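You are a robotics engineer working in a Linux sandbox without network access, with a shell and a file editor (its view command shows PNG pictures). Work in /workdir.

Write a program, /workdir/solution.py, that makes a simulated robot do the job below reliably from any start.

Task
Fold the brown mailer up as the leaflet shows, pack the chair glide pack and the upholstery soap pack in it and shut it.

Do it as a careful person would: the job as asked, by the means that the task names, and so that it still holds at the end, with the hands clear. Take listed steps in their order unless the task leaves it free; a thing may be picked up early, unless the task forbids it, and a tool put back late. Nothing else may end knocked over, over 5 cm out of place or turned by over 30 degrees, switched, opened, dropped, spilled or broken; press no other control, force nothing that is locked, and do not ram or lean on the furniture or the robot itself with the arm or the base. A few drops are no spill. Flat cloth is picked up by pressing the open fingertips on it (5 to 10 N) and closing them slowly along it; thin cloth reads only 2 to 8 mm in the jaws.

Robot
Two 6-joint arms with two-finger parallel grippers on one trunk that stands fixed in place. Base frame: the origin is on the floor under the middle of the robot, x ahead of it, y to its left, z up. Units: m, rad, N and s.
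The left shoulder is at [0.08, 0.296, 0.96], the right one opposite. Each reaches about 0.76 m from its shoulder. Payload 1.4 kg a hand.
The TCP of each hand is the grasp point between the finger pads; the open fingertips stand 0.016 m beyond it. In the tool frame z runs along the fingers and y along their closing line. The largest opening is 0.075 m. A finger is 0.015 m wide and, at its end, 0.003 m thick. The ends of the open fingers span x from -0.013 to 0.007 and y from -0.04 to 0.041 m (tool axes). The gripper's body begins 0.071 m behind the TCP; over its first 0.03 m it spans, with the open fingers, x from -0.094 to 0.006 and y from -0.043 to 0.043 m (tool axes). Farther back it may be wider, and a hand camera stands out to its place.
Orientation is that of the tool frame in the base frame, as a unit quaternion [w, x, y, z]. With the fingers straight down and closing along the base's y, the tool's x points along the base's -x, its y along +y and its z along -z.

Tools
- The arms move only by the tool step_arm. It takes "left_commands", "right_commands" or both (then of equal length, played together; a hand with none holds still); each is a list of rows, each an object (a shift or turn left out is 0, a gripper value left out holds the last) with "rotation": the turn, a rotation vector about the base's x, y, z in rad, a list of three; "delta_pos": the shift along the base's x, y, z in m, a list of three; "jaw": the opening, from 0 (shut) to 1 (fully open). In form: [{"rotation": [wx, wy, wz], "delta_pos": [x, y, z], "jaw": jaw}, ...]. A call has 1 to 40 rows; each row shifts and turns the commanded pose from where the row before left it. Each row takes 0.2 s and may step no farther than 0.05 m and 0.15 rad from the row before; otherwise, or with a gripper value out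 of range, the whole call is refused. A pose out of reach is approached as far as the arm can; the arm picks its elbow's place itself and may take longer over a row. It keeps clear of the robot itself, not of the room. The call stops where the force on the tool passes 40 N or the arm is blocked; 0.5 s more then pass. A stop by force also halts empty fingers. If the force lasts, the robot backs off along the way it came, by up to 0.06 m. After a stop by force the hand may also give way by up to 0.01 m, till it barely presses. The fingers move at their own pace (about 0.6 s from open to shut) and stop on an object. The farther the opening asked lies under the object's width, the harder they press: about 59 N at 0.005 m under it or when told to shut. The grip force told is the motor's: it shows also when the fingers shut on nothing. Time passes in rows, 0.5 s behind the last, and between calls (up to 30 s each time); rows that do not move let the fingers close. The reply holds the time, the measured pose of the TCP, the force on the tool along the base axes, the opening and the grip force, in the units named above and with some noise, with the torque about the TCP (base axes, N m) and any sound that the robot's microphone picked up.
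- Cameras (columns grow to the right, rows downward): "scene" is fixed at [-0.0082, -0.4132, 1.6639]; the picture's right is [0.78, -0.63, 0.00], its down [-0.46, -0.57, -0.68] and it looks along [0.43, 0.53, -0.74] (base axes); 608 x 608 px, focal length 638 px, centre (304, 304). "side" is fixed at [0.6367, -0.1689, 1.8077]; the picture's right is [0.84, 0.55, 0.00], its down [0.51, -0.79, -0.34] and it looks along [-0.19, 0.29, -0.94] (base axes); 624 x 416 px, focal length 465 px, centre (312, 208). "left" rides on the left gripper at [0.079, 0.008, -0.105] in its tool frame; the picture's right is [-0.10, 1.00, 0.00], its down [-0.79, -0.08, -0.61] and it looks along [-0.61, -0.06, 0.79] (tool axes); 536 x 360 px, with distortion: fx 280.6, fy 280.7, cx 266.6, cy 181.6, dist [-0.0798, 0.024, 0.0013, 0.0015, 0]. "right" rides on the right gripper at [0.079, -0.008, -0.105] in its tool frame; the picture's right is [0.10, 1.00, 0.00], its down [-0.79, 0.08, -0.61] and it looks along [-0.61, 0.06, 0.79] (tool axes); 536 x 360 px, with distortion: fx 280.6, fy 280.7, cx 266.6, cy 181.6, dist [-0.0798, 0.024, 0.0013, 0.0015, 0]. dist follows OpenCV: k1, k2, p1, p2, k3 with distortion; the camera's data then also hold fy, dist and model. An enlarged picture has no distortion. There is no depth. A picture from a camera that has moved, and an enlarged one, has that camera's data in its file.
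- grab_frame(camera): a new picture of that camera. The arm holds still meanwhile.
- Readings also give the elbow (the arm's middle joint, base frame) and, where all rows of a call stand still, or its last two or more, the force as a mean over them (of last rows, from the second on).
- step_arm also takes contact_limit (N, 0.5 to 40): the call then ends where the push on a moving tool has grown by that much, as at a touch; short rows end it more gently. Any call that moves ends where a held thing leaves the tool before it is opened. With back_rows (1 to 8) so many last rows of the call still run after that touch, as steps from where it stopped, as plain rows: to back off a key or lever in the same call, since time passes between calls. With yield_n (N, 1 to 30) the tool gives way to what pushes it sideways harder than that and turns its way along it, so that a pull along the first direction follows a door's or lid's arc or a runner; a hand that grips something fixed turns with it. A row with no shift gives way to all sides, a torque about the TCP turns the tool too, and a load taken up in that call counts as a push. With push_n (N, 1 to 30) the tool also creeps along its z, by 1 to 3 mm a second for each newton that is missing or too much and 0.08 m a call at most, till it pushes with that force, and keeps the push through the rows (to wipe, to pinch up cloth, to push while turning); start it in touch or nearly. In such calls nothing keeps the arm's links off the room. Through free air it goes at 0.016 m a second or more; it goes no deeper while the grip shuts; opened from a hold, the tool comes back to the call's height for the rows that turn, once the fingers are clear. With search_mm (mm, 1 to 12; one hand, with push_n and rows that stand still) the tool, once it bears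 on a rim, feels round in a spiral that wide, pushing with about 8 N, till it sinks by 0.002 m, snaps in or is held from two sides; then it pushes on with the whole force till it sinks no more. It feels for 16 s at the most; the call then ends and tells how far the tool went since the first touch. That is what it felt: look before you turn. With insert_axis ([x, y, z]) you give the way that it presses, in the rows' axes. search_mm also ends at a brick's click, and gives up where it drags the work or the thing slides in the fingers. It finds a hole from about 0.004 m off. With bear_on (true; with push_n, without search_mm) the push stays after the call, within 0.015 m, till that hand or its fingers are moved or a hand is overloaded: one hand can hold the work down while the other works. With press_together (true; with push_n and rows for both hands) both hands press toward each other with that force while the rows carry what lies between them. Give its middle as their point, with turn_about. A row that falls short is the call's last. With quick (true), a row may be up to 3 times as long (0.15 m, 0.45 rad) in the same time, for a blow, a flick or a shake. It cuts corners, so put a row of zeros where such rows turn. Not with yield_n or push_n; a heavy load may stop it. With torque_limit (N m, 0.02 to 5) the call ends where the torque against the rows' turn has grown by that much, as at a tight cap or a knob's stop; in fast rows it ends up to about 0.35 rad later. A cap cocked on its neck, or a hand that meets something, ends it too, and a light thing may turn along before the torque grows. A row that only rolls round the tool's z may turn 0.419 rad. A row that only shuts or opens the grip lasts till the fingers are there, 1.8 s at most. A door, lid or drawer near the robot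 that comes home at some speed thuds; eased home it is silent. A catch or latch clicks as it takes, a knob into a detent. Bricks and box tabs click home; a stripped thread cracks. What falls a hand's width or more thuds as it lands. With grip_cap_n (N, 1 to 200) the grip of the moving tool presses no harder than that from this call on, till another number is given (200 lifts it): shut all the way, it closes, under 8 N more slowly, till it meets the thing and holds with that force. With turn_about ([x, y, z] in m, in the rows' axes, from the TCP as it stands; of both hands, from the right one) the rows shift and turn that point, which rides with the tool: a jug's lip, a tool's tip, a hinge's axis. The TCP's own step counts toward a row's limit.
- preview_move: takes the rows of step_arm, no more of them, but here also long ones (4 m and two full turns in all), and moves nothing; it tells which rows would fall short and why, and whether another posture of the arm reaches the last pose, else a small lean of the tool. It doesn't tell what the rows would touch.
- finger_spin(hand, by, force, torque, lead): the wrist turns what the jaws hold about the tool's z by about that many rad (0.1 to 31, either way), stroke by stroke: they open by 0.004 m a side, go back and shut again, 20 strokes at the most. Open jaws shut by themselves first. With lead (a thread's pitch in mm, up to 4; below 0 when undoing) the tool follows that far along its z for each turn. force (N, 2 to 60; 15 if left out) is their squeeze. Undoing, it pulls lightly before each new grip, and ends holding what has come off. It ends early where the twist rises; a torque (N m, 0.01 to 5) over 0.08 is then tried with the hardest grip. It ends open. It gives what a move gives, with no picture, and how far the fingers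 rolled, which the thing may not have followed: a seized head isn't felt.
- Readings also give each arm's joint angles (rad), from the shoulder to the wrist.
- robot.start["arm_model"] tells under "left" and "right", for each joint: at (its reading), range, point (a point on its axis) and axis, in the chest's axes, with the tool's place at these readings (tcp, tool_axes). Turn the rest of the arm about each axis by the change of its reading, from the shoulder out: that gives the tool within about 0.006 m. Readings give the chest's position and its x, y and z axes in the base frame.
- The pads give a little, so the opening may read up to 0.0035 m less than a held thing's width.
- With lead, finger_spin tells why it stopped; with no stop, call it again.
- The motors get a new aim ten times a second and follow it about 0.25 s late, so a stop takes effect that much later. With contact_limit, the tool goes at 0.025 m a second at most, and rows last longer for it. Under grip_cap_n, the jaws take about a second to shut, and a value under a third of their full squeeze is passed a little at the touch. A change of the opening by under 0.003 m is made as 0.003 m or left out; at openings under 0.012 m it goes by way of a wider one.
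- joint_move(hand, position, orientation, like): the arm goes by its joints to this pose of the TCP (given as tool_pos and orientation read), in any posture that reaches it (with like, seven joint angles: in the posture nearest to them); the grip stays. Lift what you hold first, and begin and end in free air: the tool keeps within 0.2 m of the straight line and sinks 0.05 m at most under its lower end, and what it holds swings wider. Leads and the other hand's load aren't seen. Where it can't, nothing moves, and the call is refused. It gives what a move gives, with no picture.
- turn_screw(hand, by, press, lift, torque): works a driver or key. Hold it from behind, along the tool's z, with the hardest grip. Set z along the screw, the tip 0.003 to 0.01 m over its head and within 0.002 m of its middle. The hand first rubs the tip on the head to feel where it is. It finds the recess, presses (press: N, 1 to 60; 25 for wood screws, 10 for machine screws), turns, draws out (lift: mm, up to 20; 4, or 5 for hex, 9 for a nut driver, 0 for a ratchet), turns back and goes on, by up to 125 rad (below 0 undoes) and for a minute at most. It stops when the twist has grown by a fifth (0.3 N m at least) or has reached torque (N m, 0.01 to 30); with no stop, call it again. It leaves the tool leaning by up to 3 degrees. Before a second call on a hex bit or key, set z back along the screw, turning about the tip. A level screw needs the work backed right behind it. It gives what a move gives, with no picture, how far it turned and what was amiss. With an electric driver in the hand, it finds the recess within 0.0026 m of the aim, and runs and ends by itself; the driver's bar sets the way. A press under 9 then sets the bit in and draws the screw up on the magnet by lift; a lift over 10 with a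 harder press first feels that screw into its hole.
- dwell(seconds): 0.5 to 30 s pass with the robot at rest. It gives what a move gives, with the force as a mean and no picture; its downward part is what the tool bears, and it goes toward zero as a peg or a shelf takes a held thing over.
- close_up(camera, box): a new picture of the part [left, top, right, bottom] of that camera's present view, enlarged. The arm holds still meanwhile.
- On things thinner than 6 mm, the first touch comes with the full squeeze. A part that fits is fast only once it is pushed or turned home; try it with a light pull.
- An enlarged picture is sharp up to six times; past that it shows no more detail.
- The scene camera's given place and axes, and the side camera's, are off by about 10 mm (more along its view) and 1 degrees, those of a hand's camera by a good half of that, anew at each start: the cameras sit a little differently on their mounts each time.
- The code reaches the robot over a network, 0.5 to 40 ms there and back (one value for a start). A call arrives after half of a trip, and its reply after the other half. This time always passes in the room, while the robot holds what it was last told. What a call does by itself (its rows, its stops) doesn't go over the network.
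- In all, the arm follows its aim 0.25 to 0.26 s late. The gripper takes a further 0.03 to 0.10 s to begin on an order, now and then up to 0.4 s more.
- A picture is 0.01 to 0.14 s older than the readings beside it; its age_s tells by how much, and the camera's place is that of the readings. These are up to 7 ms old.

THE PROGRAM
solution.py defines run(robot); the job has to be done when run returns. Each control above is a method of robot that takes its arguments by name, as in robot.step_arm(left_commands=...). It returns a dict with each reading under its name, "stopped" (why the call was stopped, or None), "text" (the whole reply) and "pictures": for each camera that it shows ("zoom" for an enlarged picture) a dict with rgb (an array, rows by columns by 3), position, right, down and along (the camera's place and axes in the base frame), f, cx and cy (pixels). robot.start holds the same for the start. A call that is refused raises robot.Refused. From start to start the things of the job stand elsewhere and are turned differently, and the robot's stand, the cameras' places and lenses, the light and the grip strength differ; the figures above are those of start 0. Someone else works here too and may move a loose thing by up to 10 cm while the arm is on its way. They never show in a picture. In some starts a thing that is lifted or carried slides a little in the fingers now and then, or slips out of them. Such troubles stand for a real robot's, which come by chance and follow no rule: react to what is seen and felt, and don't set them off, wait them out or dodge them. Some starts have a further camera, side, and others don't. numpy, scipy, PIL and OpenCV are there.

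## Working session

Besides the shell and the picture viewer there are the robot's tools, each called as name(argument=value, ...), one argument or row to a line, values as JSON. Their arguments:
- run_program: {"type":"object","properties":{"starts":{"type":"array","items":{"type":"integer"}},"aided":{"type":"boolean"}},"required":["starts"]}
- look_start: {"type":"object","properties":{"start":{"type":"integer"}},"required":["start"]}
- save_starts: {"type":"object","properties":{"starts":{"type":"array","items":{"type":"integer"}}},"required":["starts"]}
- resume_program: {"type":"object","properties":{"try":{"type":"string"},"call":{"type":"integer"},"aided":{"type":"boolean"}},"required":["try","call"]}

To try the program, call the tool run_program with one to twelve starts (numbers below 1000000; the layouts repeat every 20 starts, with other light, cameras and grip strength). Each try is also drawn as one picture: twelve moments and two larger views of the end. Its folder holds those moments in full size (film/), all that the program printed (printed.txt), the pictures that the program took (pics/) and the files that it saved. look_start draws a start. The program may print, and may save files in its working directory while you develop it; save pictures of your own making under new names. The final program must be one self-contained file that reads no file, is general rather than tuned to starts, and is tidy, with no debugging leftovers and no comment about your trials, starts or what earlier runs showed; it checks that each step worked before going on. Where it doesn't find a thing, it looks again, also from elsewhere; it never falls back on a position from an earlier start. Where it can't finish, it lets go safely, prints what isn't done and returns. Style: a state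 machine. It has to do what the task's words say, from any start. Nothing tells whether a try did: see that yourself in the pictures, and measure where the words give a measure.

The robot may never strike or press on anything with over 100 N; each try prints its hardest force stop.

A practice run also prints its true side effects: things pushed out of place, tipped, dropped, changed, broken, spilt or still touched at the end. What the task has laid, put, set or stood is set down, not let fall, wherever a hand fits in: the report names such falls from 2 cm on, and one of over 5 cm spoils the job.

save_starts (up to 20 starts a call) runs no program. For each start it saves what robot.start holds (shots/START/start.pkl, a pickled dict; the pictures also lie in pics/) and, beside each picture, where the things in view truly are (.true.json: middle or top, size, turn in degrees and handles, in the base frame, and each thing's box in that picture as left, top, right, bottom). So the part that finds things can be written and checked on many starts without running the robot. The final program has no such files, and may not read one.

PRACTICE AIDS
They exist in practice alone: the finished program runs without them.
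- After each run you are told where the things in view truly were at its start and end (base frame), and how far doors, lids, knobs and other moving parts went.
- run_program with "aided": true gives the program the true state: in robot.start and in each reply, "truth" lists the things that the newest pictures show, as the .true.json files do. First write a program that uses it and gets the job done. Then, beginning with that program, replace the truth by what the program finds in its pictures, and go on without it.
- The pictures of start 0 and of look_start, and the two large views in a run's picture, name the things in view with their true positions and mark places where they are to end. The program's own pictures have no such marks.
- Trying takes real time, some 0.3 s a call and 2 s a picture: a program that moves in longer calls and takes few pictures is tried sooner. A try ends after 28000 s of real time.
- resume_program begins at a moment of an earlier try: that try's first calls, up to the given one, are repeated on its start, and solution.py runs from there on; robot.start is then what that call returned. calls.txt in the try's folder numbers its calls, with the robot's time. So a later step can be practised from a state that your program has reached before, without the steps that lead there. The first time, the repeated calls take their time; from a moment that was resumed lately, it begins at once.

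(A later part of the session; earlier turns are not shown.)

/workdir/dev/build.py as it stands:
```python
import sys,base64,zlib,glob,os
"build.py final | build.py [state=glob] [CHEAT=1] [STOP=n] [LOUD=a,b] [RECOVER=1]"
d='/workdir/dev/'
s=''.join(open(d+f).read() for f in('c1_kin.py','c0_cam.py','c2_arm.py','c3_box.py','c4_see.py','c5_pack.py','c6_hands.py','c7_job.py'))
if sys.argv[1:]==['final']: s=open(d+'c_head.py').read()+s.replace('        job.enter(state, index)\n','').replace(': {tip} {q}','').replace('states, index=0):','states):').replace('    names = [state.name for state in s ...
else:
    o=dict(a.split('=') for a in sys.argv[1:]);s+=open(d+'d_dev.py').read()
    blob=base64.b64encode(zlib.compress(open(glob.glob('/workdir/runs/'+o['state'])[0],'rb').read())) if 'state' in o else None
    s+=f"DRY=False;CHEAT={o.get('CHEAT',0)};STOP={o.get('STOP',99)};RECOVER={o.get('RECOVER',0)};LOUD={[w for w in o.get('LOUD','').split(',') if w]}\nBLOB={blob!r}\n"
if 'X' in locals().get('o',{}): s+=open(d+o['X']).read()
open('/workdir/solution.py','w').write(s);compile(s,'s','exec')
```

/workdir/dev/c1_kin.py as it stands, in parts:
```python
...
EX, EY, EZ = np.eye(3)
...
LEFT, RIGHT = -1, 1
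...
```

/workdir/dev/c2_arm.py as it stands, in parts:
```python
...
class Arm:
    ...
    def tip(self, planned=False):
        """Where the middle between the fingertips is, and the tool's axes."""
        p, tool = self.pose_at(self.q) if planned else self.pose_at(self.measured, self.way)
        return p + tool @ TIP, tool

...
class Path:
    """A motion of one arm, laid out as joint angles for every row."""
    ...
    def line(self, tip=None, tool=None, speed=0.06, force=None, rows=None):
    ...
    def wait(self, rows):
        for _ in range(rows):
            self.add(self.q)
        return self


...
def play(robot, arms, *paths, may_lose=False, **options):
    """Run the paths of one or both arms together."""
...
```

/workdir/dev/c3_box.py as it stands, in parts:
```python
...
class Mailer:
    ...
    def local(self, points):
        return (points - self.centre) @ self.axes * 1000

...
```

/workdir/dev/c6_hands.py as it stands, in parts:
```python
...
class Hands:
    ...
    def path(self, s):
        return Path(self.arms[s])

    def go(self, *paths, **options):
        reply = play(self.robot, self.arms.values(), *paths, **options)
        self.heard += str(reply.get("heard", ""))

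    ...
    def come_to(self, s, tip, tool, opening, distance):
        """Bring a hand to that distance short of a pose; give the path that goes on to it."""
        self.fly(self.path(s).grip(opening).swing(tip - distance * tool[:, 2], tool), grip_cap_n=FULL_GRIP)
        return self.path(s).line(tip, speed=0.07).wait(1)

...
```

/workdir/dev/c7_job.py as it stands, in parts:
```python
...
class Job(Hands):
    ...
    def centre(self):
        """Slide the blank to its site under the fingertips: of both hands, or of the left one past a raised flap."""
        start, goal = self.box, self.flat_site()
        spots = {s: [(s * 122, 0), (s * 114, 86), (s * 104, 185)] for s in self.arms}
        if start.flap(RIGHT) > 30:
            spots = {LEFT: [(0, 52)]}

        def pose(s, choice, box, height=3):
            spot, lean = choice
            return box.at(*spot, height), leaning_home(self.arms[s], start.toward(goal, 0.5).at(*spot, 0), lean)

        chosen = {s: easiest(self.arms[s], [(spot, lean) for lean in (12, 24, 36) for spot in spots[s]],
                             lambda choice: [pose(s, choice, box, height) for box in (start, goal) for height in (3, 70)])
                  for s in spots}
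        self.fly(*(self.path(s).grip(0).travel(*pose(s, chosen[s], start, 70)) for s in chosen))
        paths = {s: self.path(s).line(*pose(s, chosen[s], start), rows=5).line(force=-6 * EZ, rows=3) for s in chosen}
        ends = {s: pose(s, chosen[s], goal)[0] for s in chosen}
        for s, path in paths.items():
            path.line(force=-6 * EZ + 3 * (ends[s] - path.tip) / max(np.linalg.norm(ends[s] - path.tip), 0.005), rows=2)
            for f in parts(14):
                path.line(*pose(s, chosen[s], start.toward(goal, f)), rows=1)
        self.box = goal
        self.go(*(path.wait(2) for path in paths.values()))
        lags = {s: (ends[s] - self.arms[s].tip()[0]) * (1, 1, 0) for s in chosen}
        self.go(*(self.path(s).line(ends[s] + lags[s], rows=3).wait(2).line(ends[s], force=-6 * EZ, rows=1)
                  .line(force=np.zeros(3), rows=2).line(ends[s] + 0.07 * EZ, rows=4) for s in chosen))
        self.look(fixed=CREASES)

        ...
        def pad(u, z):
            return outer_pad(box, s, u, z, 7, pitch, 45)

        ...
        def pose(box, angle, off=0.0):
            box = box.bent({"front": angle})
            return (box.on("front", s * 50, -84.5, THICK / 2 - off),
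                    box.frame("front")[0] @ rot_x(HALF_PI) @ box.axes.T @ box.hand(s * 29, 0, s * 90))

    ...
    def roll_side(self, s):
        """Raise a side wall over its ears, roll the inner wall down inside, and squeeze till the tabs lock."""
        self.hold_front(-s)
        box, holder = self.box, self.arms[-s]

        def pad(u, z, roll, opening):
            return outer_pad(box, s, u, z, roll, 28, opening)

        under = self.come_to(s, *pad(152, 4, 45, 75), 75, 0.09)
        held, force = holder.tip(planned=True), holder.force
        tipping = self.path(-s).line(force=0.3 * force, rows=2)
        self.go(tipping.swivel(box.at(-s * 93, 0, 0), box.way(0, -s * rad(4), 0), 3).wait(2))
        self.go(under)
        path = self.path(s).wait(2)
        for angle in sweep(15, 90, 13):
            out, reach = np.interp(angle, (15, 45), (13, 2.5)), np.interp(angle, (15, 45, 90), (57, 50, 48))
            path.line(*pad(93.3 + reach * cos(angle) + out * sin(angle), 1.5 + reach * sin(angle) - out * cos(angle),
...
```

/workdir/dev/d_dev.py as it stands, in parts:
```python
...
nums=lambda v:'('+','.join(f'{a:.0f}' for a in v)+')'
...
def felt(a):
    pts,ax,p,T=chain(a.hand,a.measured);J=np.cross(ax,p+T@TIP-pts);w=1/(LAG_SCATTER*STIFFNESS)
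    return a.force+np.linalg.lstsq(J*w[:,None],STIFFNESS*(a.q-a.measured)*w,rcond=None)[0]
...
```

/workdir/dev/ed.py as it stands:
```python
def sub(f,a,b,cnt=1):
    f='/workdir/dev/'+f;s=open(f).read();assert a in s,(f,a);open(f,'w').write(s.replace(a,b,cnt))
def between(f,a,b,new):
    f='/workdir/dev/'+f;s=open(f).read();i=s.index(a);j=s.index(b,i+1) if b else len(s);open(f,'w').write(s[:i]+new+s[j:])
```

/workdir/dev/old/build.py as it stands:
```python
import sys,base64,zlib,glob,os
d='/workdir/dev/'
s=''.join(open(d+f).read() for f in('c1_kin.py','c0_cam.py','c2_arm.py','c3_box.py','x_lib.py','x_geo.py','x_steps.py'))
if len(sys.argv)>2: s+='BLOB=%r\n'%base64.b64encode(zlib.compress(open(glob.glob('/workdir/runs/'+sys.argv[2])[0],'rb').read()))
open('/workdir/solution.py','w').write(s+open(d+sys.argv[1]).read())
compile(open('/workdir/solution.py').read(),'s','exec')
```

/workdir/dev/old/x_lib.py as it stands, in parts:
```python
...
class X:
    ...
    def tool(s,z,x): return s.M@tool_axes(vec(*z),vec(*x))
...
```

run_program(
  starts=[25],
  aided=true,
)

```text
start 25: the program ran to its end; ended at 591 s after 186 calls; force stops 1, the hardest at 40 N; side effects: mailer front is still touched; picture: runs/085_start25/film.png
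truly, at the start (base frame, m): brown mailer middle [0.247, 0.15, 0.742], turned -70.0 degrees; chair glide pack middle [0.492, -0.227, 0.749], turned 79.0 degrees; brown mailer inside top [0.25, 0.152, 0.743], turned -70.0 degrees; upholstery soap pack middle [0.689, -0.065, 0.749], turned -140.0 degrees; brown mailer back wall middle [0.329, 0.181, 0.742], turned to -0.0 degrees (shut 90.0, open 0.0); brown mailer lid middle [0.41, 0.21, 0.742], turned to 0.0 degrees (shut 90.0, open 0.0); brown mailer left back ear middle [0.289, 0.288, 0.742], turned to 0.0 degrees (shut 90.0, open 0.0); brown mailer left lid wing middle [0.375, 0.309, 0.742], turned to 0.1 degrees (shut 90.0, open 0.0); brown mailer right back ear middle [0.367, 0.072, 0.741], turned to 0.0 degrees (shut 90.0, open 0.0); brown mailer right lid wing middle [0.447, 0.111, 0.742], turned to 0.0 degrees (shut 90.0, open 0.0); brown mailer left outer wall middle [0.204, 0.268, 0.742], turned to -0.0 degrees (shut 90.0, open 0.0); brown mailer tuck flap middle [0.488, 0.238, 0.742], turned to 0.0 degrees (shut 90.0, open 0.0); brown mailer left wall top middle [0.192, 0.301, 0.741], turned to 0.0 degrees (shut 90.0, open 0.0); brown mailer right outer wall middle [0.289, 0.033, 0.742], turned to 0.0 degrees (shut 90.0, open 0.0); brown mailer front wall middle [0.164, 0.12, 0.742], turned to -0.0 degrees (shut 90.0, open 0.0); brown mailer left inner wall middle [0.18, 0.333, 0.742], turned to 0.0 degrees (shut 90.0, open 0.0)
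truly, at the end (base frame, m): brown mailer middle [0.432, 0.125, 0.746], turned -90.0 degrees; chair glide pack middle [0.492, -0.227, 0.749], turned 79.0 degrees; brown mailer inside top [0.436, 0.125, 0.747], turned -90.0 degrees; upholstery soap pack middle [0.689, -0.065, 0.749], turned -140.0 degrees; brown mailer left inner wall middle [0.432, 0.273, 0.79], turned to 8.1 degrees (shut 90.0, open 0.0); brown mailer left wall top middle [0.432, 0.281, 0.757], turned to 93.6 degrees (shut 90.0, open 0.0); brown mailer left outer wall middle [0.432, 0.25, 0.752], turned to -0.0 degrees (shut 90.0, open 0.0); brown mailer left front ear middle [0.4, 0.211, 0.781], turned to 94.5 degrees (shut 90.0, open 0.0); brown mailer right front ear middle [0.376, 0.009, 0.771], turned to 1.0 degrees (shut 90.0, open 0.0); brown mailer front wall middle [0.375, 0.123, 0.777], turned to 89.1 degrees (shut 90.0, open 0.0); brown mailer left back ear middle [0.468, 0.211, 0.783], turned to 94.8 degrees (shut 90.0, open 0.0); brown mailer right outer wall middle [0.433, 0.0, 0.742], turned to 2.5 degrees (shut 90.0, open 0.0); brown mailer right wall top middle [0.433, -0.033, 0.744], turned to 53.6 degrees (shut 90.0, open 0.0); brown mailer left lid wing middle [0.504, 0.225, 0.868], turned to 0.0 degrees (shut 90.0, open 0.0); brown mailer right inner wall middle [0.433, -0.053, 0.772], turned to 0.8 degrees (shut 90.0, open 0.0); brown mailer right back ear middle [0.494, 0.009, 0.77], turned to -1.0 degrees (shut 90.0, open 0.0)
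truly, parts that move: brown mailer back wall turns from 90 (shut) to 0 (open) degrees: -0 at the start, -0.4 to 139.8 on the way, 81.7 at the end; brown mailer lid turns from 90 (shut) to 0 (open) degrees: 0 at the start, -0.4 to 11.1 on the way, 1.4 at the end; brown mailer left back ear turns from 90 (shut) to 0 (open) degrees: 0 at the start, -7.6 to 158.4 on the way, 94.8 at the end; brown mailer left lid wing turns from 90 (shut) to 0 (open) degrees: 0.1 at the start, -0 to 0.1 on the way, 0 at the end; brown mailer right back ear turns from 90 (shut) to 0 (open) degrees: 0 at the start, -7.6 to 0 on the way, -1 at the end; brown mailer right lid wing turns from 90 (shut) to 0 (open) degrees: 0 at the start, -0.6 to 0.5 on the way, -0.6 at the end; brown mailer left outer wall turns from 90 (shut) to 0 (open) degrees: -0 at the start, -0.2 to 3.3 on the way, -0 at the end; brown mailer tuck flap turns from 90 (shut) to 0 (open) degrees: 0 at the start, 0 to 0.3 on the way, 0.2 at the end
[0] find the mailer call 0 t0
  gauge (-4,5,0) 0.5 mat [0.382 0.202 0.74 ]
[1] lay it ready call 17 t50
  look8 470/490 moved(10,-2)y4.9  | err(2,3)y0.4 
[1] lay it ready call 24 t68
  look9 476/494 moved(3,3)y1.0  | err(1,3)y0.4 
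[2] calibrate call 31 t87
  gauge (-4,4,1) 0.9 mat [0.378 0.202 0.741]
  look28 467/483 moved(1,0)y-0.2  | err(1,0)y-0.2 
[3] raise the right flap call 70 t193
  look29 455/474 moved(-1,1)y0.2 rt=62 ri=-9 | err(-0,1)y0.0 rt:56 ri:1
[4] make room on the left call 82 t228
  look30 447/489 moved(-21,4)y1.2  | err(-0,-1)y-0.6 rt:54 ri:1
[4] make room on the left call 89 t247
  look31 455/493 moved(-10,4)y1.2  | err(0,0)y-0.7 rt:54 ri:1
[5] raise the left flap call 96 t266
  look32 455/471 moved(-1,0)y-0.1 lt=21 | err(0,-1)y-0.7 rt:54 ri:1 lt:19 li:7
[5] raise the left flap call 108 t301
  look33 433/463 moved(-2,1)y-0.1 lt=60 | err(1,0)y-0.8 rt:54 ri:1 lt:54 li:8
[6] fold the front and back walls call 119 t331
  pinch 2.0 (1,-3,1)
  look34 550/616 moved(-4,-4)y-1.5 F=31 B=80 ri=-8 | err(2,0)y-0.6 rt:54 ri:1 lt:53 li:8
[7] fold the left back ear call 141 t429
  look35 506/574 moved(-2,1)y0.3 B=60 lbe=98 lw=1 | err(1,-1)y-0.3 ri:1 lbe:95 lw:0 li:8
[8] fold the left front ear call 153 t478
  pinch 2.2 (-13,11,15)
  look36 355/392 moved(-9,4)y0.5 B=65 | err(3,-1)y-0.3 lt:52 li:8
  look37 326/368 moved(1,-1)y0.4 lfe=99 lt=54 | err(3,-1)y-0.9 lfe:94 li:8
[9] fold the left flap call 167 t530
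  look38 325/368 moved(0,1)y0.1 lt=108 li=-4 | err(3,0)y-0.8 lt:94 li:8
[10] stand the back wall up for the left wall call 175 t563
  look39 326/367 moved(1,-0)y-0.8 B=81 lt=119 li=-15 | err(2,-1)y-0.5 B:82 lt:94 li:8
[11] lock the left wall call 182 t584
  stop stopped in row 8 (left hand): the force on the tool passed its limit at 40 N (the readings
lock the left wall: a motion was stopped: stopped in row 8 (left hand): the force on the tool passed its limit at 40 N (the readings are from after the stop); the commanded pose is now the measured one
HALT
end L:1 T:0 rw:-1 lw:0
calls 186 t591 real 625
```

```bash
cd /workdir/runs/085_start25; tail -6 calls.txt | cut -c1-900; ls film pics | tail -30
```

```text
181 580.1 s grab_frame
182 584.4 s dwell
183 587.2 s step_arm
184 589.2 s step_arm
185 591.4 s step_arm
186 591.4 s grab_frame
147_left.json
147_left.png
148_right.json
148_right.png
172_left.json
172_left.png
173_right.json
173_right.png
186_left.json
186_left.png
187_right.json
187_right.png
194_left.json
194_left.png
195_right.json
195_right.png
202_left.json
202_left.png
203_right.json
203_right.png
211_left.json
211_left.png
212_right.json
212_right.png
218_left.json
218_left.png
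219_right.json
219_right.png
225_side.json
225_side.png
```

View /workdir/runs/085_start25/film.png

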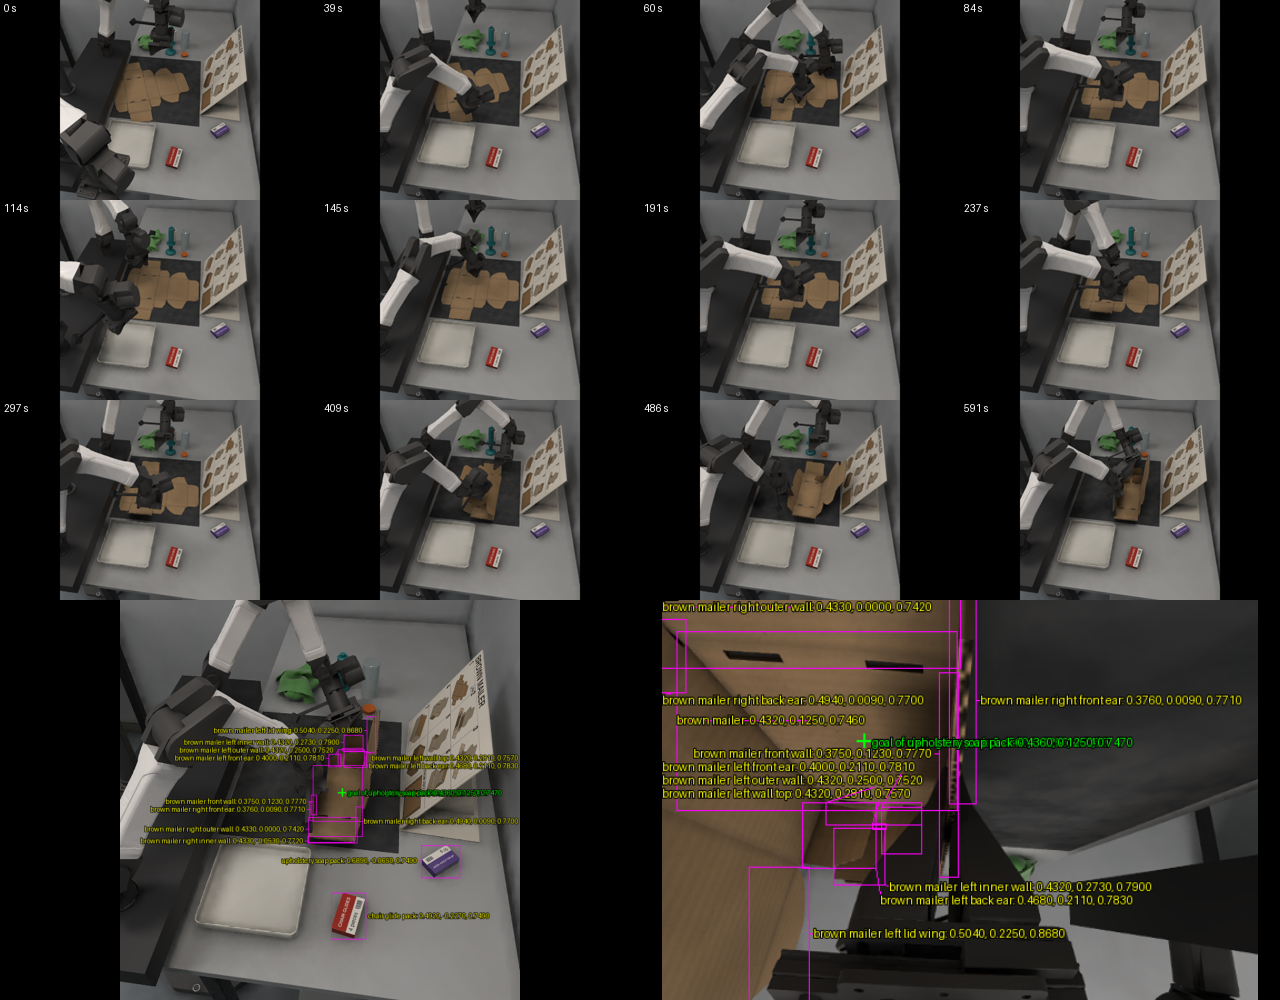

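```bash
cd /workdir/dev; cat > x1.py <<'E'
def experiment(j):
    j.state='x';go=j.go;cnt=[0];R=j.robot.r;step=R.step_arm
    def slow(*paths,**k):
        cnt[0]+=1
        if cnt[0]<3: return go(*paths,**k)
        p=paths[0];rows=p.rows;r=p.arm
        for part in (rows[:5],rows[5:]):
            q=Path(r);q.rows=part
            try: rep=play(j.robot,j.arms.values(),q)
            except Stopped as e: print(e);rep=j.robot.dwell(seconds=.5)
            print(nums(j.box.local(r.tip(True)[0])),'d',nums(j.box.axes.T@(r.tip()[0]-r.tip(True)[0])*1e3),'f',nums(j.box.axes.T@felt(r)),rep['left_wrist_force'],rep['left_ft_torque'],r.measured,(r.q-r.measured))
        for c in('left','side','scene'): j.robot.grab_frame(camera=c)
        raise SystemExit
    j.go=slow
    try: j.roll_side(LEFT)
    except SystemExit: pass
E
python3 build.py state='085*/182.state' X=x1.py
```

```text
(no output)
```

resume_program(
  try="085_start25",
  call=182,
  aided=true,
)

```text
start 25: the program ran to its end; ended at 592 s after 7 calls; force stops 0; side effects: mailer front is still touched; picture: runs/086_start25/film.png
truly, at the start (base frame, m): brown mailer middle [0.247, 0.15, 0.742], turned -70.0 degrees; chair glide pack middle [0.492, -0.227, 0.749], turned 79.0 degrees; brown mailer inside top [0.25, 0.152, 0.743], turned -70.0 degrees; upholstery soap pack middle [0.689, -0.065, 0.749], turned -140.0 degrees; brown mailer back wall middle [0.329, 0.181, 0.742], turned to -0.0 degrees (shut 90.0, open 0.0); brown mailer lid middle [0.41, 0.21, 0.742], turned to 0.0 degrees (shut 90.0, open 0.0); brown mailer left back ear middle [0.289, 0.288, 0.742], turned to 0.0 degrees (shut 90.0, open 0.0); brown mailer left lid wing middle [0.375, 0.309, 0.742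], turned to 0.1 degrees (shut 90.0, open 0.0); brown mailer right back ear middle [0.367, 0.072, 0.741], turned to 0.0 degrees (shut 90.0, open 0.0); brown mailer right lid wing middle [0.447, 0.111, 0.742], turned to 0.0 degrees (shut 90.0, open 0.0); brown mailer left outer wall middle [0.204, 0.268, 0.742], turned to -0.0 degrees (shut 90.0, open 0.0); brown mailer tuck flap middle [0.488, 0.238, 0.742], turned to 0.0 degrees (shut 90.0, open 0.0); brown mailer left wall top middle [0.192, 0.301, 0.741], turned to 0.0 degrees (shut 90.0, open 0.0); brown mailer right outer wall middle [0.289, 0.033, 0.742], turned to 0.0 degrees (shut 90.0, open 0.0); brown mailer front wall middle [0.164, 0.12, 0.742], turned to -0.0 degrees (shut 90.0, open 0.0); brown mailer left inner wall middle [0.18, 0.333, 0.742], turned to 0.0 degrees (shut 90.0, open 0.0)
truly, at the end (base frame, m): brown mailer middle [0.432, 0.125, 0.746], turned -90.0 degrees; chair glide pack middle [0.492, -0.227, 0.749], turned 79.0 degrees; brown mailer inside top [0.436, 0.125, 0.747], turned -90.0 degrees; upholstery soap pack middle [0.689, -0.065, 0.749], turned -140.0 degrees; brown mailer left inner wall middle [0.431, 0.273, 0.79], turned to 8.1 degrees (shut 90.0, open 0.0); brown mailer left wall top middle [0.431, 0.281, 0.757], turned to 93.6 degrees (shut 90.0, open 0.0); brown mailer left outer wall middle [0.432, 0.25, 0.752], turned to -0.0 degrees (shut 90.0, open 0.0); brown mailer right front ear middle [0.376, 0.008, 0.771], turned to 1.0 degrees (shut 90.0, open 0.0); brown mailer left front ear middle [0.4, 0.211, 0.781], turned to 94.5 degrees (shut 90.0, open 0.0); brown mailer front wall middle [0.375, 0.123, 0.777], turned to 89.1 degrees (shut 90.0, open 0.0); brown mailer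 left back ear middle [0.468, 0.211, 0.783], turned to 94.8 degrees (shut 90.0, open 0.0); brown mailer right outer wall middle [0.433, 0.0, 0.742], turned to 2.5 degrees (shut 90.0, open 0.0); brown mailer left lid wing middle [0.504, 0.225, 0.868], turned to 0.0 degrees (shut 90.0, open 0.0); brown mailer right inner wall middle [0.433, -0.053, 0.772], turned to 0.8 degrees (shut 90.0, open 0.0); brown mailer right back ear middle [0.494, 0.009, 0.77], turned to -1.0 degrees (shut 90.0, open 0.0); brown mailer back wall middle [0.493, 0.124, 0.777], turned to 81.7 degrees (shut 90.0, open 0.0)
truly, parts that move: brown mailer back wall turns from 90 (shut) to 0 (open) degrees: -0 at the start, -0.4 to 139.8 on the way, 81.7 at the end; brown mailer lid turns from 90 (shut) to 0 (open) degrees: 0 at the start, -0.4 to 11.1 on the way, 1.4 at the end; brown mailer left back ear turns from 90 (shut) to 0 (open) degrees: 0 at the start, -7.6 to 158.4 on the way, 94.8 at the end; brown mailer left lid wing turns from 90 (shut) to 0 (open) degrees: 0.1 at the start, -0 to 0.1 on the way, 0 at the end; brown mailer right back ear turns from 90 (shut) to 0 (open) degrees: 0 at the start, -7.6 to 0 on the way, -1 at the end; brown mailer right lid wing turns from 90 (shut) to 0 (open) degrees: 0 at the start, -0.6 to 0.5 on the way, -0.6 at the end; brown mailer left outer wall turns from 90 (shut) to 0 (open) degrees: -0 at the start, -0.2 to 3.3 on the way, -0 at the end; brown mailer tuck flap turns from 90 (shut) to 0 (open) degrees: 0 at the start, 0 to 0.3 on the way, 0.2 at the end
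(-142,-12,47) d (-1,-5,0) f (2,2,-2) [-1.5, 0.0, 2.3] [-0.08, 0.09, -0.07] [-0.312  0.525  2.258 -0.03   0.723  0.086] [ 0.007  0.003 -0.006 -0.021  0.006  0.014]
(-125,-0,31) d (-4,-4,5) f (4,4,-4) [-9.2, 6.1, 14.0] [0.6, 0.53, -0.2] [-0.264  0.581  2.246 -0.14   0.745  0.176] [ 0.016  0.018 -0.006 -0.025  0.007  0.   ]
```

```bash
cd /workdir/dev; python3 - <<'E'
from ed import *
sub('c6_hands.py','''        return self.path(s).line(tip, speed=0.07).wait(1)''','''        return self.path(s).line(tip - 0.015 * tool[:, 2], speed=0.08).line(tip, rows=4).wait(1)''')
sub('c7_job.py','pad(152, 4, 45, 75)','pad(152, 5, 45, 75)')
sub('c7_job.py','''        paths = {s: self.path(s).line(*pose(s, chosen[s], start), rows=5).line(force=-6 * EZ, rows=3) for s in chosen}''','''        paths = {s: self.path(s).line(*pose(s, chosen[s], start, 15), rows=4).line(*pose(s, chosen[s], start), rows=3)
                 .line(force=-6 * EZ, rows=3) for s in chosen}''')
E
python3 build.py state='085*/182.state' RECOVER=1 LOUD=shut
```

```text
(no output)
```

resume_program(
  try="085_start25",
  call=182,
  aided=true,
)

```text
start 25: the program ran to its end; ended at 1147 s after 193 calls; force stops 0; side effects: none; picture: runs/087_start25/film.png
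truly, at the start (base frame, m): brown mailer middle [0.247, 0.15, 0.742], turned -70.0 degrees; chair glide pack middle [0.492, -0.227, 0.749], turned 79.0 degrees; brown mailer inside top [0.25, 0.152, 0.743], turned -70.0 degrees; upholstery soap pack middle [0.689, -0.065, 0.749], turned -140.0 degrees; brown mailer back wall middle [0.329, 0.181, 0.742], turned to -0.0 degrees (shut 90.0, open 0.0); brown mailer lid middle [0.41, 0.21, 0.742], turned to 0.0 degrees (shut 90.0, open 0.0); brown mailer left back ear middle [0.289, 0.288, 0.742], turned to 0.0 degrees (shut 90.0, open 0.0); brown mailer left lid wing middle [0.375, 0.309, 0.742], turned to 0.1 degrees (shut 90.0, open 0.0); brown mailer right back ear middle [0.367, 0.072, 0.741], turned to 0.0 degrees (shut 90.0, open 0.0); brown mailer right lid wing middle [0.447, 0.111, 0.742], turned to 0.0 degrees (shut 90.0, open 0.0); brown mailer left outer wall middle [0.204, 0.268, 0.742], turned to -0.0 degrees (shut 90.0, open 0.0); brown mailer tuck flap middle [0.488, 0.238, 0.742], turned to 0.0 degrees (shut 90.0, open 0.0); brown mailer left wall top middle [0.192, 0.301, 0.741], turned to 0.0 degrees (shut 90.0, open 0.0); brown mailer right outer wall middle [0.289, 0.033, 0.742], turned to 0.0 degrees (shut 90.0, open 0.0); brown mailer front wall middle [0.164, 0.12, 0.742], turned to -0.0 degrees (shut 90.0, open 0.0); brown mailer left inner wall middle [0.18, 0.333, 0.742], turned to 0.0 degrees (shut 90.0, open 0.0)
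truly, at the end (base frame, m): brown mailer middle [0.426, 0.121, 0.741], turned -91.0 degrees; chair glide pack middle [0.429, 0.162, 0.752], turned 0.0 degrees; upholstery soap pack middle [0.424, 0.097, 0.752], turned 180.0 degrees; brown mailer right wall top middle [0.425, 0.031, 0.805], turned to 87.7 degrees (shut 90.0, open 0.0); brown mailer left wall top middle [0.427, 0.211, 0.805], turned to 84.6 degrees (shut 90.0, open 0.0); brown mailer right outer wall middle [0.425, 0.028, 0.773], turned to 89.6 degrees (shut 90.0, open 0.0); brown mailer left outer wall middle [0.427, 0.215, 0.773], turned to 89.6 degrees (shut 90.0, open 0.0); brown mailer left lid wing middle [0.427, 0.204, 0.782], turned to 89.0 degrees (shut 90.0, open 0.0); brown mailer right lid wing middle [0.425, 0.04, 0.782], turned to 92.2 degrees (shut 90.0, open 0.0); brown mailer left front ear middle [0.395, 0.212, 0.772], turned to 89.5 degrees (shut 90.0, open 0.0); brown mailer right inner wall middle [0.425, 0.035, 0.774], turned to 91.7 degrees (shut 90.0, open 0.0); brown mailer left inner wall middle [0.427, 0.208, 0.774], turned to 94.7 degrees (shut 90.0, open 0.0); brown mailer left back ear middle [0.458, 0.211, 0.771], turned to 89.5 degrees (shut 90.0, open 0.0); brown mailer right back ear middle [0.456, 0.031, 0.771], turned to 90.0 degrees (shut 90.0, open 0.0); teal lint roller middle [0.4, 0.505, 0.832], turned -90.0 degrees; white tray middle [0.285, -0.185, 0.752], turned -90.0 degrees
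truly, parts that move: brown mailer back wall turns from 90 (shut) to 0 (open) degrees: -0 at the start, -0 to 91.2 on the way, 91.2 at the end; brown mailer lid turns from 90 (shut) to 0 (open) degrees: 0 at the start, -13.2 to 88.1 on the way, 88.1 at the end; brown mailer left back ear turns from 90 (shut) to 0 (open) degrees: 0 at the start, 0 to 96.8 on the way, 89.5 at the end; brown mailer left lid wing turns from 90 (shut) to 0 (open) degrees: 0.1 at the start, 0 to 157.6 on the way, 89 at the end; brown mailer right back ear turns from 90 (shut) to 0 (open) degrees: 0 at the start, -1 to 161.3 on the way, 90 at the end; brown mailer right lid wing turns from 90 (shut) to 0 (open) degrees: 0 at the start, -0.6 to 154.2 on the way, 92.2 at the end; brown mailer left outer wall turns from 90 (shut) to 0 (open) degrees: -0 at the start, -0 to 90 on the way, 89.6 at the end; brown mailer tuck flap turns from 90 (shut) to 0 (open) degrees: 0 at the start, 0 to 124.6 on the way, 91.5 at the end
h 8.8 (0,-2,-2)
  look63 257/371 moved(2,-0)y-1.2  | err(6,-2)y-1.1 tilt2 
  look64 274/383 moved(2,-2)y0.4 T=-6 lw=92 | err(7,-2)y-1.7 tilt2 lw:93
[20] fold the tuck flap call 308 t950
  look65 491/611 moved(-4,3)y0.8  | err(2,1)y-0.9 
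  pinch 8.8 (0,1,2)
  look66 292/381 moved(-1,-4)y-0.1 T=1 lw=87 | err(-1,-4)y-0.0 tilt1 
  pinch 2.0 (1,1,-1)
  look67 293/373 moved(-4,0)y0.3 T=57 | err(-1,-4)y0.3 tilt1 
[21] fold the right wing call 327 t1019
  look68 292/377 moved(-1,-1)y-0.1 rw=93 | err(-2,-4)y0.2 tilt1 rw:92
[22] shut the lid call 335 t1058
    l(-88,-11,44) d(-3,1,1) f(0,1,-1) w9 F=90 B=89 T=57 rfe=90 rbe=90 rw=92 ro=90 rt=87 ri=92 lfe=90 lbe=90 lw=85 lo=90 lt=84 li=96
    l(-85,-57,111) d(2,7,6) f(-0,-0,-1) w32
    l(-194,-19,134) d(1,1,-1) f(-1,-0,1) w0
  look69 541/650 moved(2,3)y-0.5  | err(2,-1)y-0.3 
    r(126,-11,114) d(2,2,-1) f(-1,0,0) w0
    r(92,1,66) d(1,1,-0) f(-0,-0,-13) w0
    l(-1,57,225) d(-1,1,-1) f(-0,-0,1) w54
    l(-3,41,195) d(-3,-1,-0) f(0,0,-1) w57 L=3 T=71
    l(-2,31,186) d(-4,0,-0) f(0,0,-1) w57 L=6 T=78
    l(-2,21,175) d(-5,1,-1) f(0,0,-1) w61 B=91 L=11 T=86
    l(-2,14,167) d(-7,4,1) f(1,0,-2) w61 L=16 T=89
    l(-1,0,154) d(-7,0,-1) f(1,0,-2) w61 L=23
    l(-0,-6,144) d(-7,-2,-1) f(1,1,-3) w58 L=27 T=96
    l(-0,-11,134) d(-7,-4,-1) f(1,1,-3) w58 L=32 T=98
    l(-0,-14,126) d(-7,-5,-1) f(1,2,-4) w54 T=103 lw=87
    l(0,-11,118) d(-7,-1,0) f(1,2,-5) w52 L=37 T=112
    l(1,-12,113) d(-6,-0,2) f(1,1,-6) w52 L=40 T=116
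    l(1,-11,105) d(-5,1,3) f(1,1,-6) w54 L=44 T=118
    l(1,-11,100) d(-5,2,4) f(1,0,-7) w54 L=48 T=122
    l(1,-11,94) d(-4,3,3) f(1,-0,-7) w55 L=51 T=124
    l(1,-13,91) d(-4,3,3) f(1,-0,-7) w55 L=54
    l(1,-14,86) d(-3,2,2) f(1,-1,-6) w56 L=58
    l(1,-16,82) d(-3,2,1) f(0,-2,-5) w56 L=63
    l(0,-16,79) d(-3,4,-0) f(0,-3,-3) w56 L=66
    l(0,-19,76) d(-3,4,-0) f(-0,-3,-3) w56 T=122
    l(-1,-21,77) d(-2,2,1) f(1,-2,-4) w62 T=114
    l(-0,-25,77) d(-2,7,1) f(0,-3,-3) w68 L=68 T=104
    l(0,-28,79) d(-2,13,2) f(0,-4,-3) w72
    l(1,-29,76) d(-1,22,4) f(-0,-3,-2) w72 L=73
    l(0,-38,68) d(-1,22,4) f(-0,-3,-2) w72 L=82 T=97
    l(0,-40,65) d(-1,23,5) f(0,-3,-2) w72 L=87 T=93 lw=89
    l(1,-41,65) d(-0,22,5) f(0,-3,-3) w72
    l(-0,-55,149) d(-1,8,-0) f(0,-1,1) w72
    r(106,-4,109) d(-4,3,4) f(1,-1,1) w0
    r(193,-21,134) d(-2,-1,-1) f(0,-0,1) w0
    l(-197,-19,135) d(-2,1,-0) f(0,-0,-1) w0
  look70 556/612 moved(-0,0)y0.2 L=86 | err(1,0)y-0.1 
RESULT []
end L:88 T:92 rw:92 lw:89
calls 375 t1147 real 749
```

```bash
cd /workdir/dev; head -48 ../runs/087_start25/printed.txt | cut -c1-170
```

```text
[11] lock the left wall call 182 t0
  stop stopped in row 6 (left hand): the held thing left the tool; the commanded pose is now the 
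  heard click, click
  look40 281/320 moved(2,3)y-0.7 L=-2 | err(2,0)y-0.2 
[12] fold the right back ear call 198 t624
  look41 498/562 moved(-26,18)y1.7  | err(2,2)y-0.5 
  pinch 2.2 (-2,1,1)
  look42 300/358 moved(8,2)y-1.5  | err(0,-2)y-0.4 tilt1 
  look43 329/370 moved(-2,-0)y0.1 rbe=100 rw=-0 | err(1,-1)y-0.3 rw:-0
[13] fold the right front ear call 218 t690
  look44 319/351 moved(-1,-0)y-0.3 rfe=98 | err(0,0)y-0.6 rfe:96
[14] fold the right flap call 226 t723
  look45 311/340 moved(-1,-1)y0.2 rt=81 ri=23 | err(0,-0)y-0.5 ri:2
[16] lock the right wall call 234 t757
  stop stopped in row 6 (right hand): the held thing left the tool; the commanded pose is now the
  heard click, click
  look46 243/278 moved(-4,4)y1.2  | err(1,0)y-0.3 
[17] pack the chair glide pack call 250 t796
  look49 545/616 moved(-2,7)y-2.0  | err(1,1)y-0.4 
  pack [ 0.495 -0.222] -101 fit0.98 32 err(1,1,0) y-1
  pack [ 0.491 -0.223] -101 fit0.97 32 err(3,-3,0) y-1
  inside True fit0.99 (-61,-1,12) y88  true(-41,1,12) y90
  look55 529/623 moved(0,-0)y-0.0  | err(1,0)y-0.4 
[18] pack the upholstery soap pack call 275 t855
  pack [ 0.688 -0.058] 39 fit0.61 47 err(-2,-1,0) y-2
  pack [ 0.686 -0.058] 42 fit0.88 47 err(-3,-0,0) y1
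  inside True fit0.91 (45,-3,12) y92  true(24,-2,12) y90
  look62 527/618 moved(1,1)y0.0  | err(2,1)y-0.4 
[19] fold the left wing call 295 t900
  pinch 8.8 (0,-2,-2)
  look63 257/371 moved(2,-0)y-1.2  | err(6,-2)y-1.1 tilt2 
  look64 274/383 moved(2,-2)y0.4 T=-6 lw=92 | err(7,-2)y-1.7 tilt2 lw:93
[20] fold the tuck flap call 308 t950
  look65 491/611 moved(-4,3)y0.8  | err(2,1)y-0.9 
  pinch 8.8 (0,1,2)
  look66 292/381 moved(-1,-4)y-0.1 T=1 lw=87 | err(-1,-4)y-0.0 tilt1 
  pinch 2.0 (1,1,-1)
  look67 293/373 moved(-4,0)y0.3 T=57 | err(-1,-4)y0.3 tilt1 
[21] fold the right wing call 327 t1019
  look68 292/377 moved(-1,-1)y-0.1 rw=93 | err(-2,-4)y0.2 tilt1 rw:92
[22] shut the lid call 335 t1058
    l(-88,-11,44) d(-3,1,1) f(0,1,-1) w9 F=90 B=89 T=57 rfe=90 rbe=90 rw=92 ro=90 rt=87 ri=92 lfe=90 lbe=90 lw=85 lo=90 lt=84 li=96
    l(-85,-57,111) d(2,7,6) f(-0,-0,-1) w32
    l(-194,-19,134) d(1,1,-1) f(-1,-0,1) w0
  look69 541/650 moved(2,3)y-0.5  | err(2,-1)y-0.3 
    r(126,-11,114) d(2,2,-1) f(-1,0,0) w0
    r(92,1,66) d(1,1,-0) f(-0,-0,-13) w0
    l(-1,57,225) d(-1,1,-1) f(-0,-0,1) w54
```

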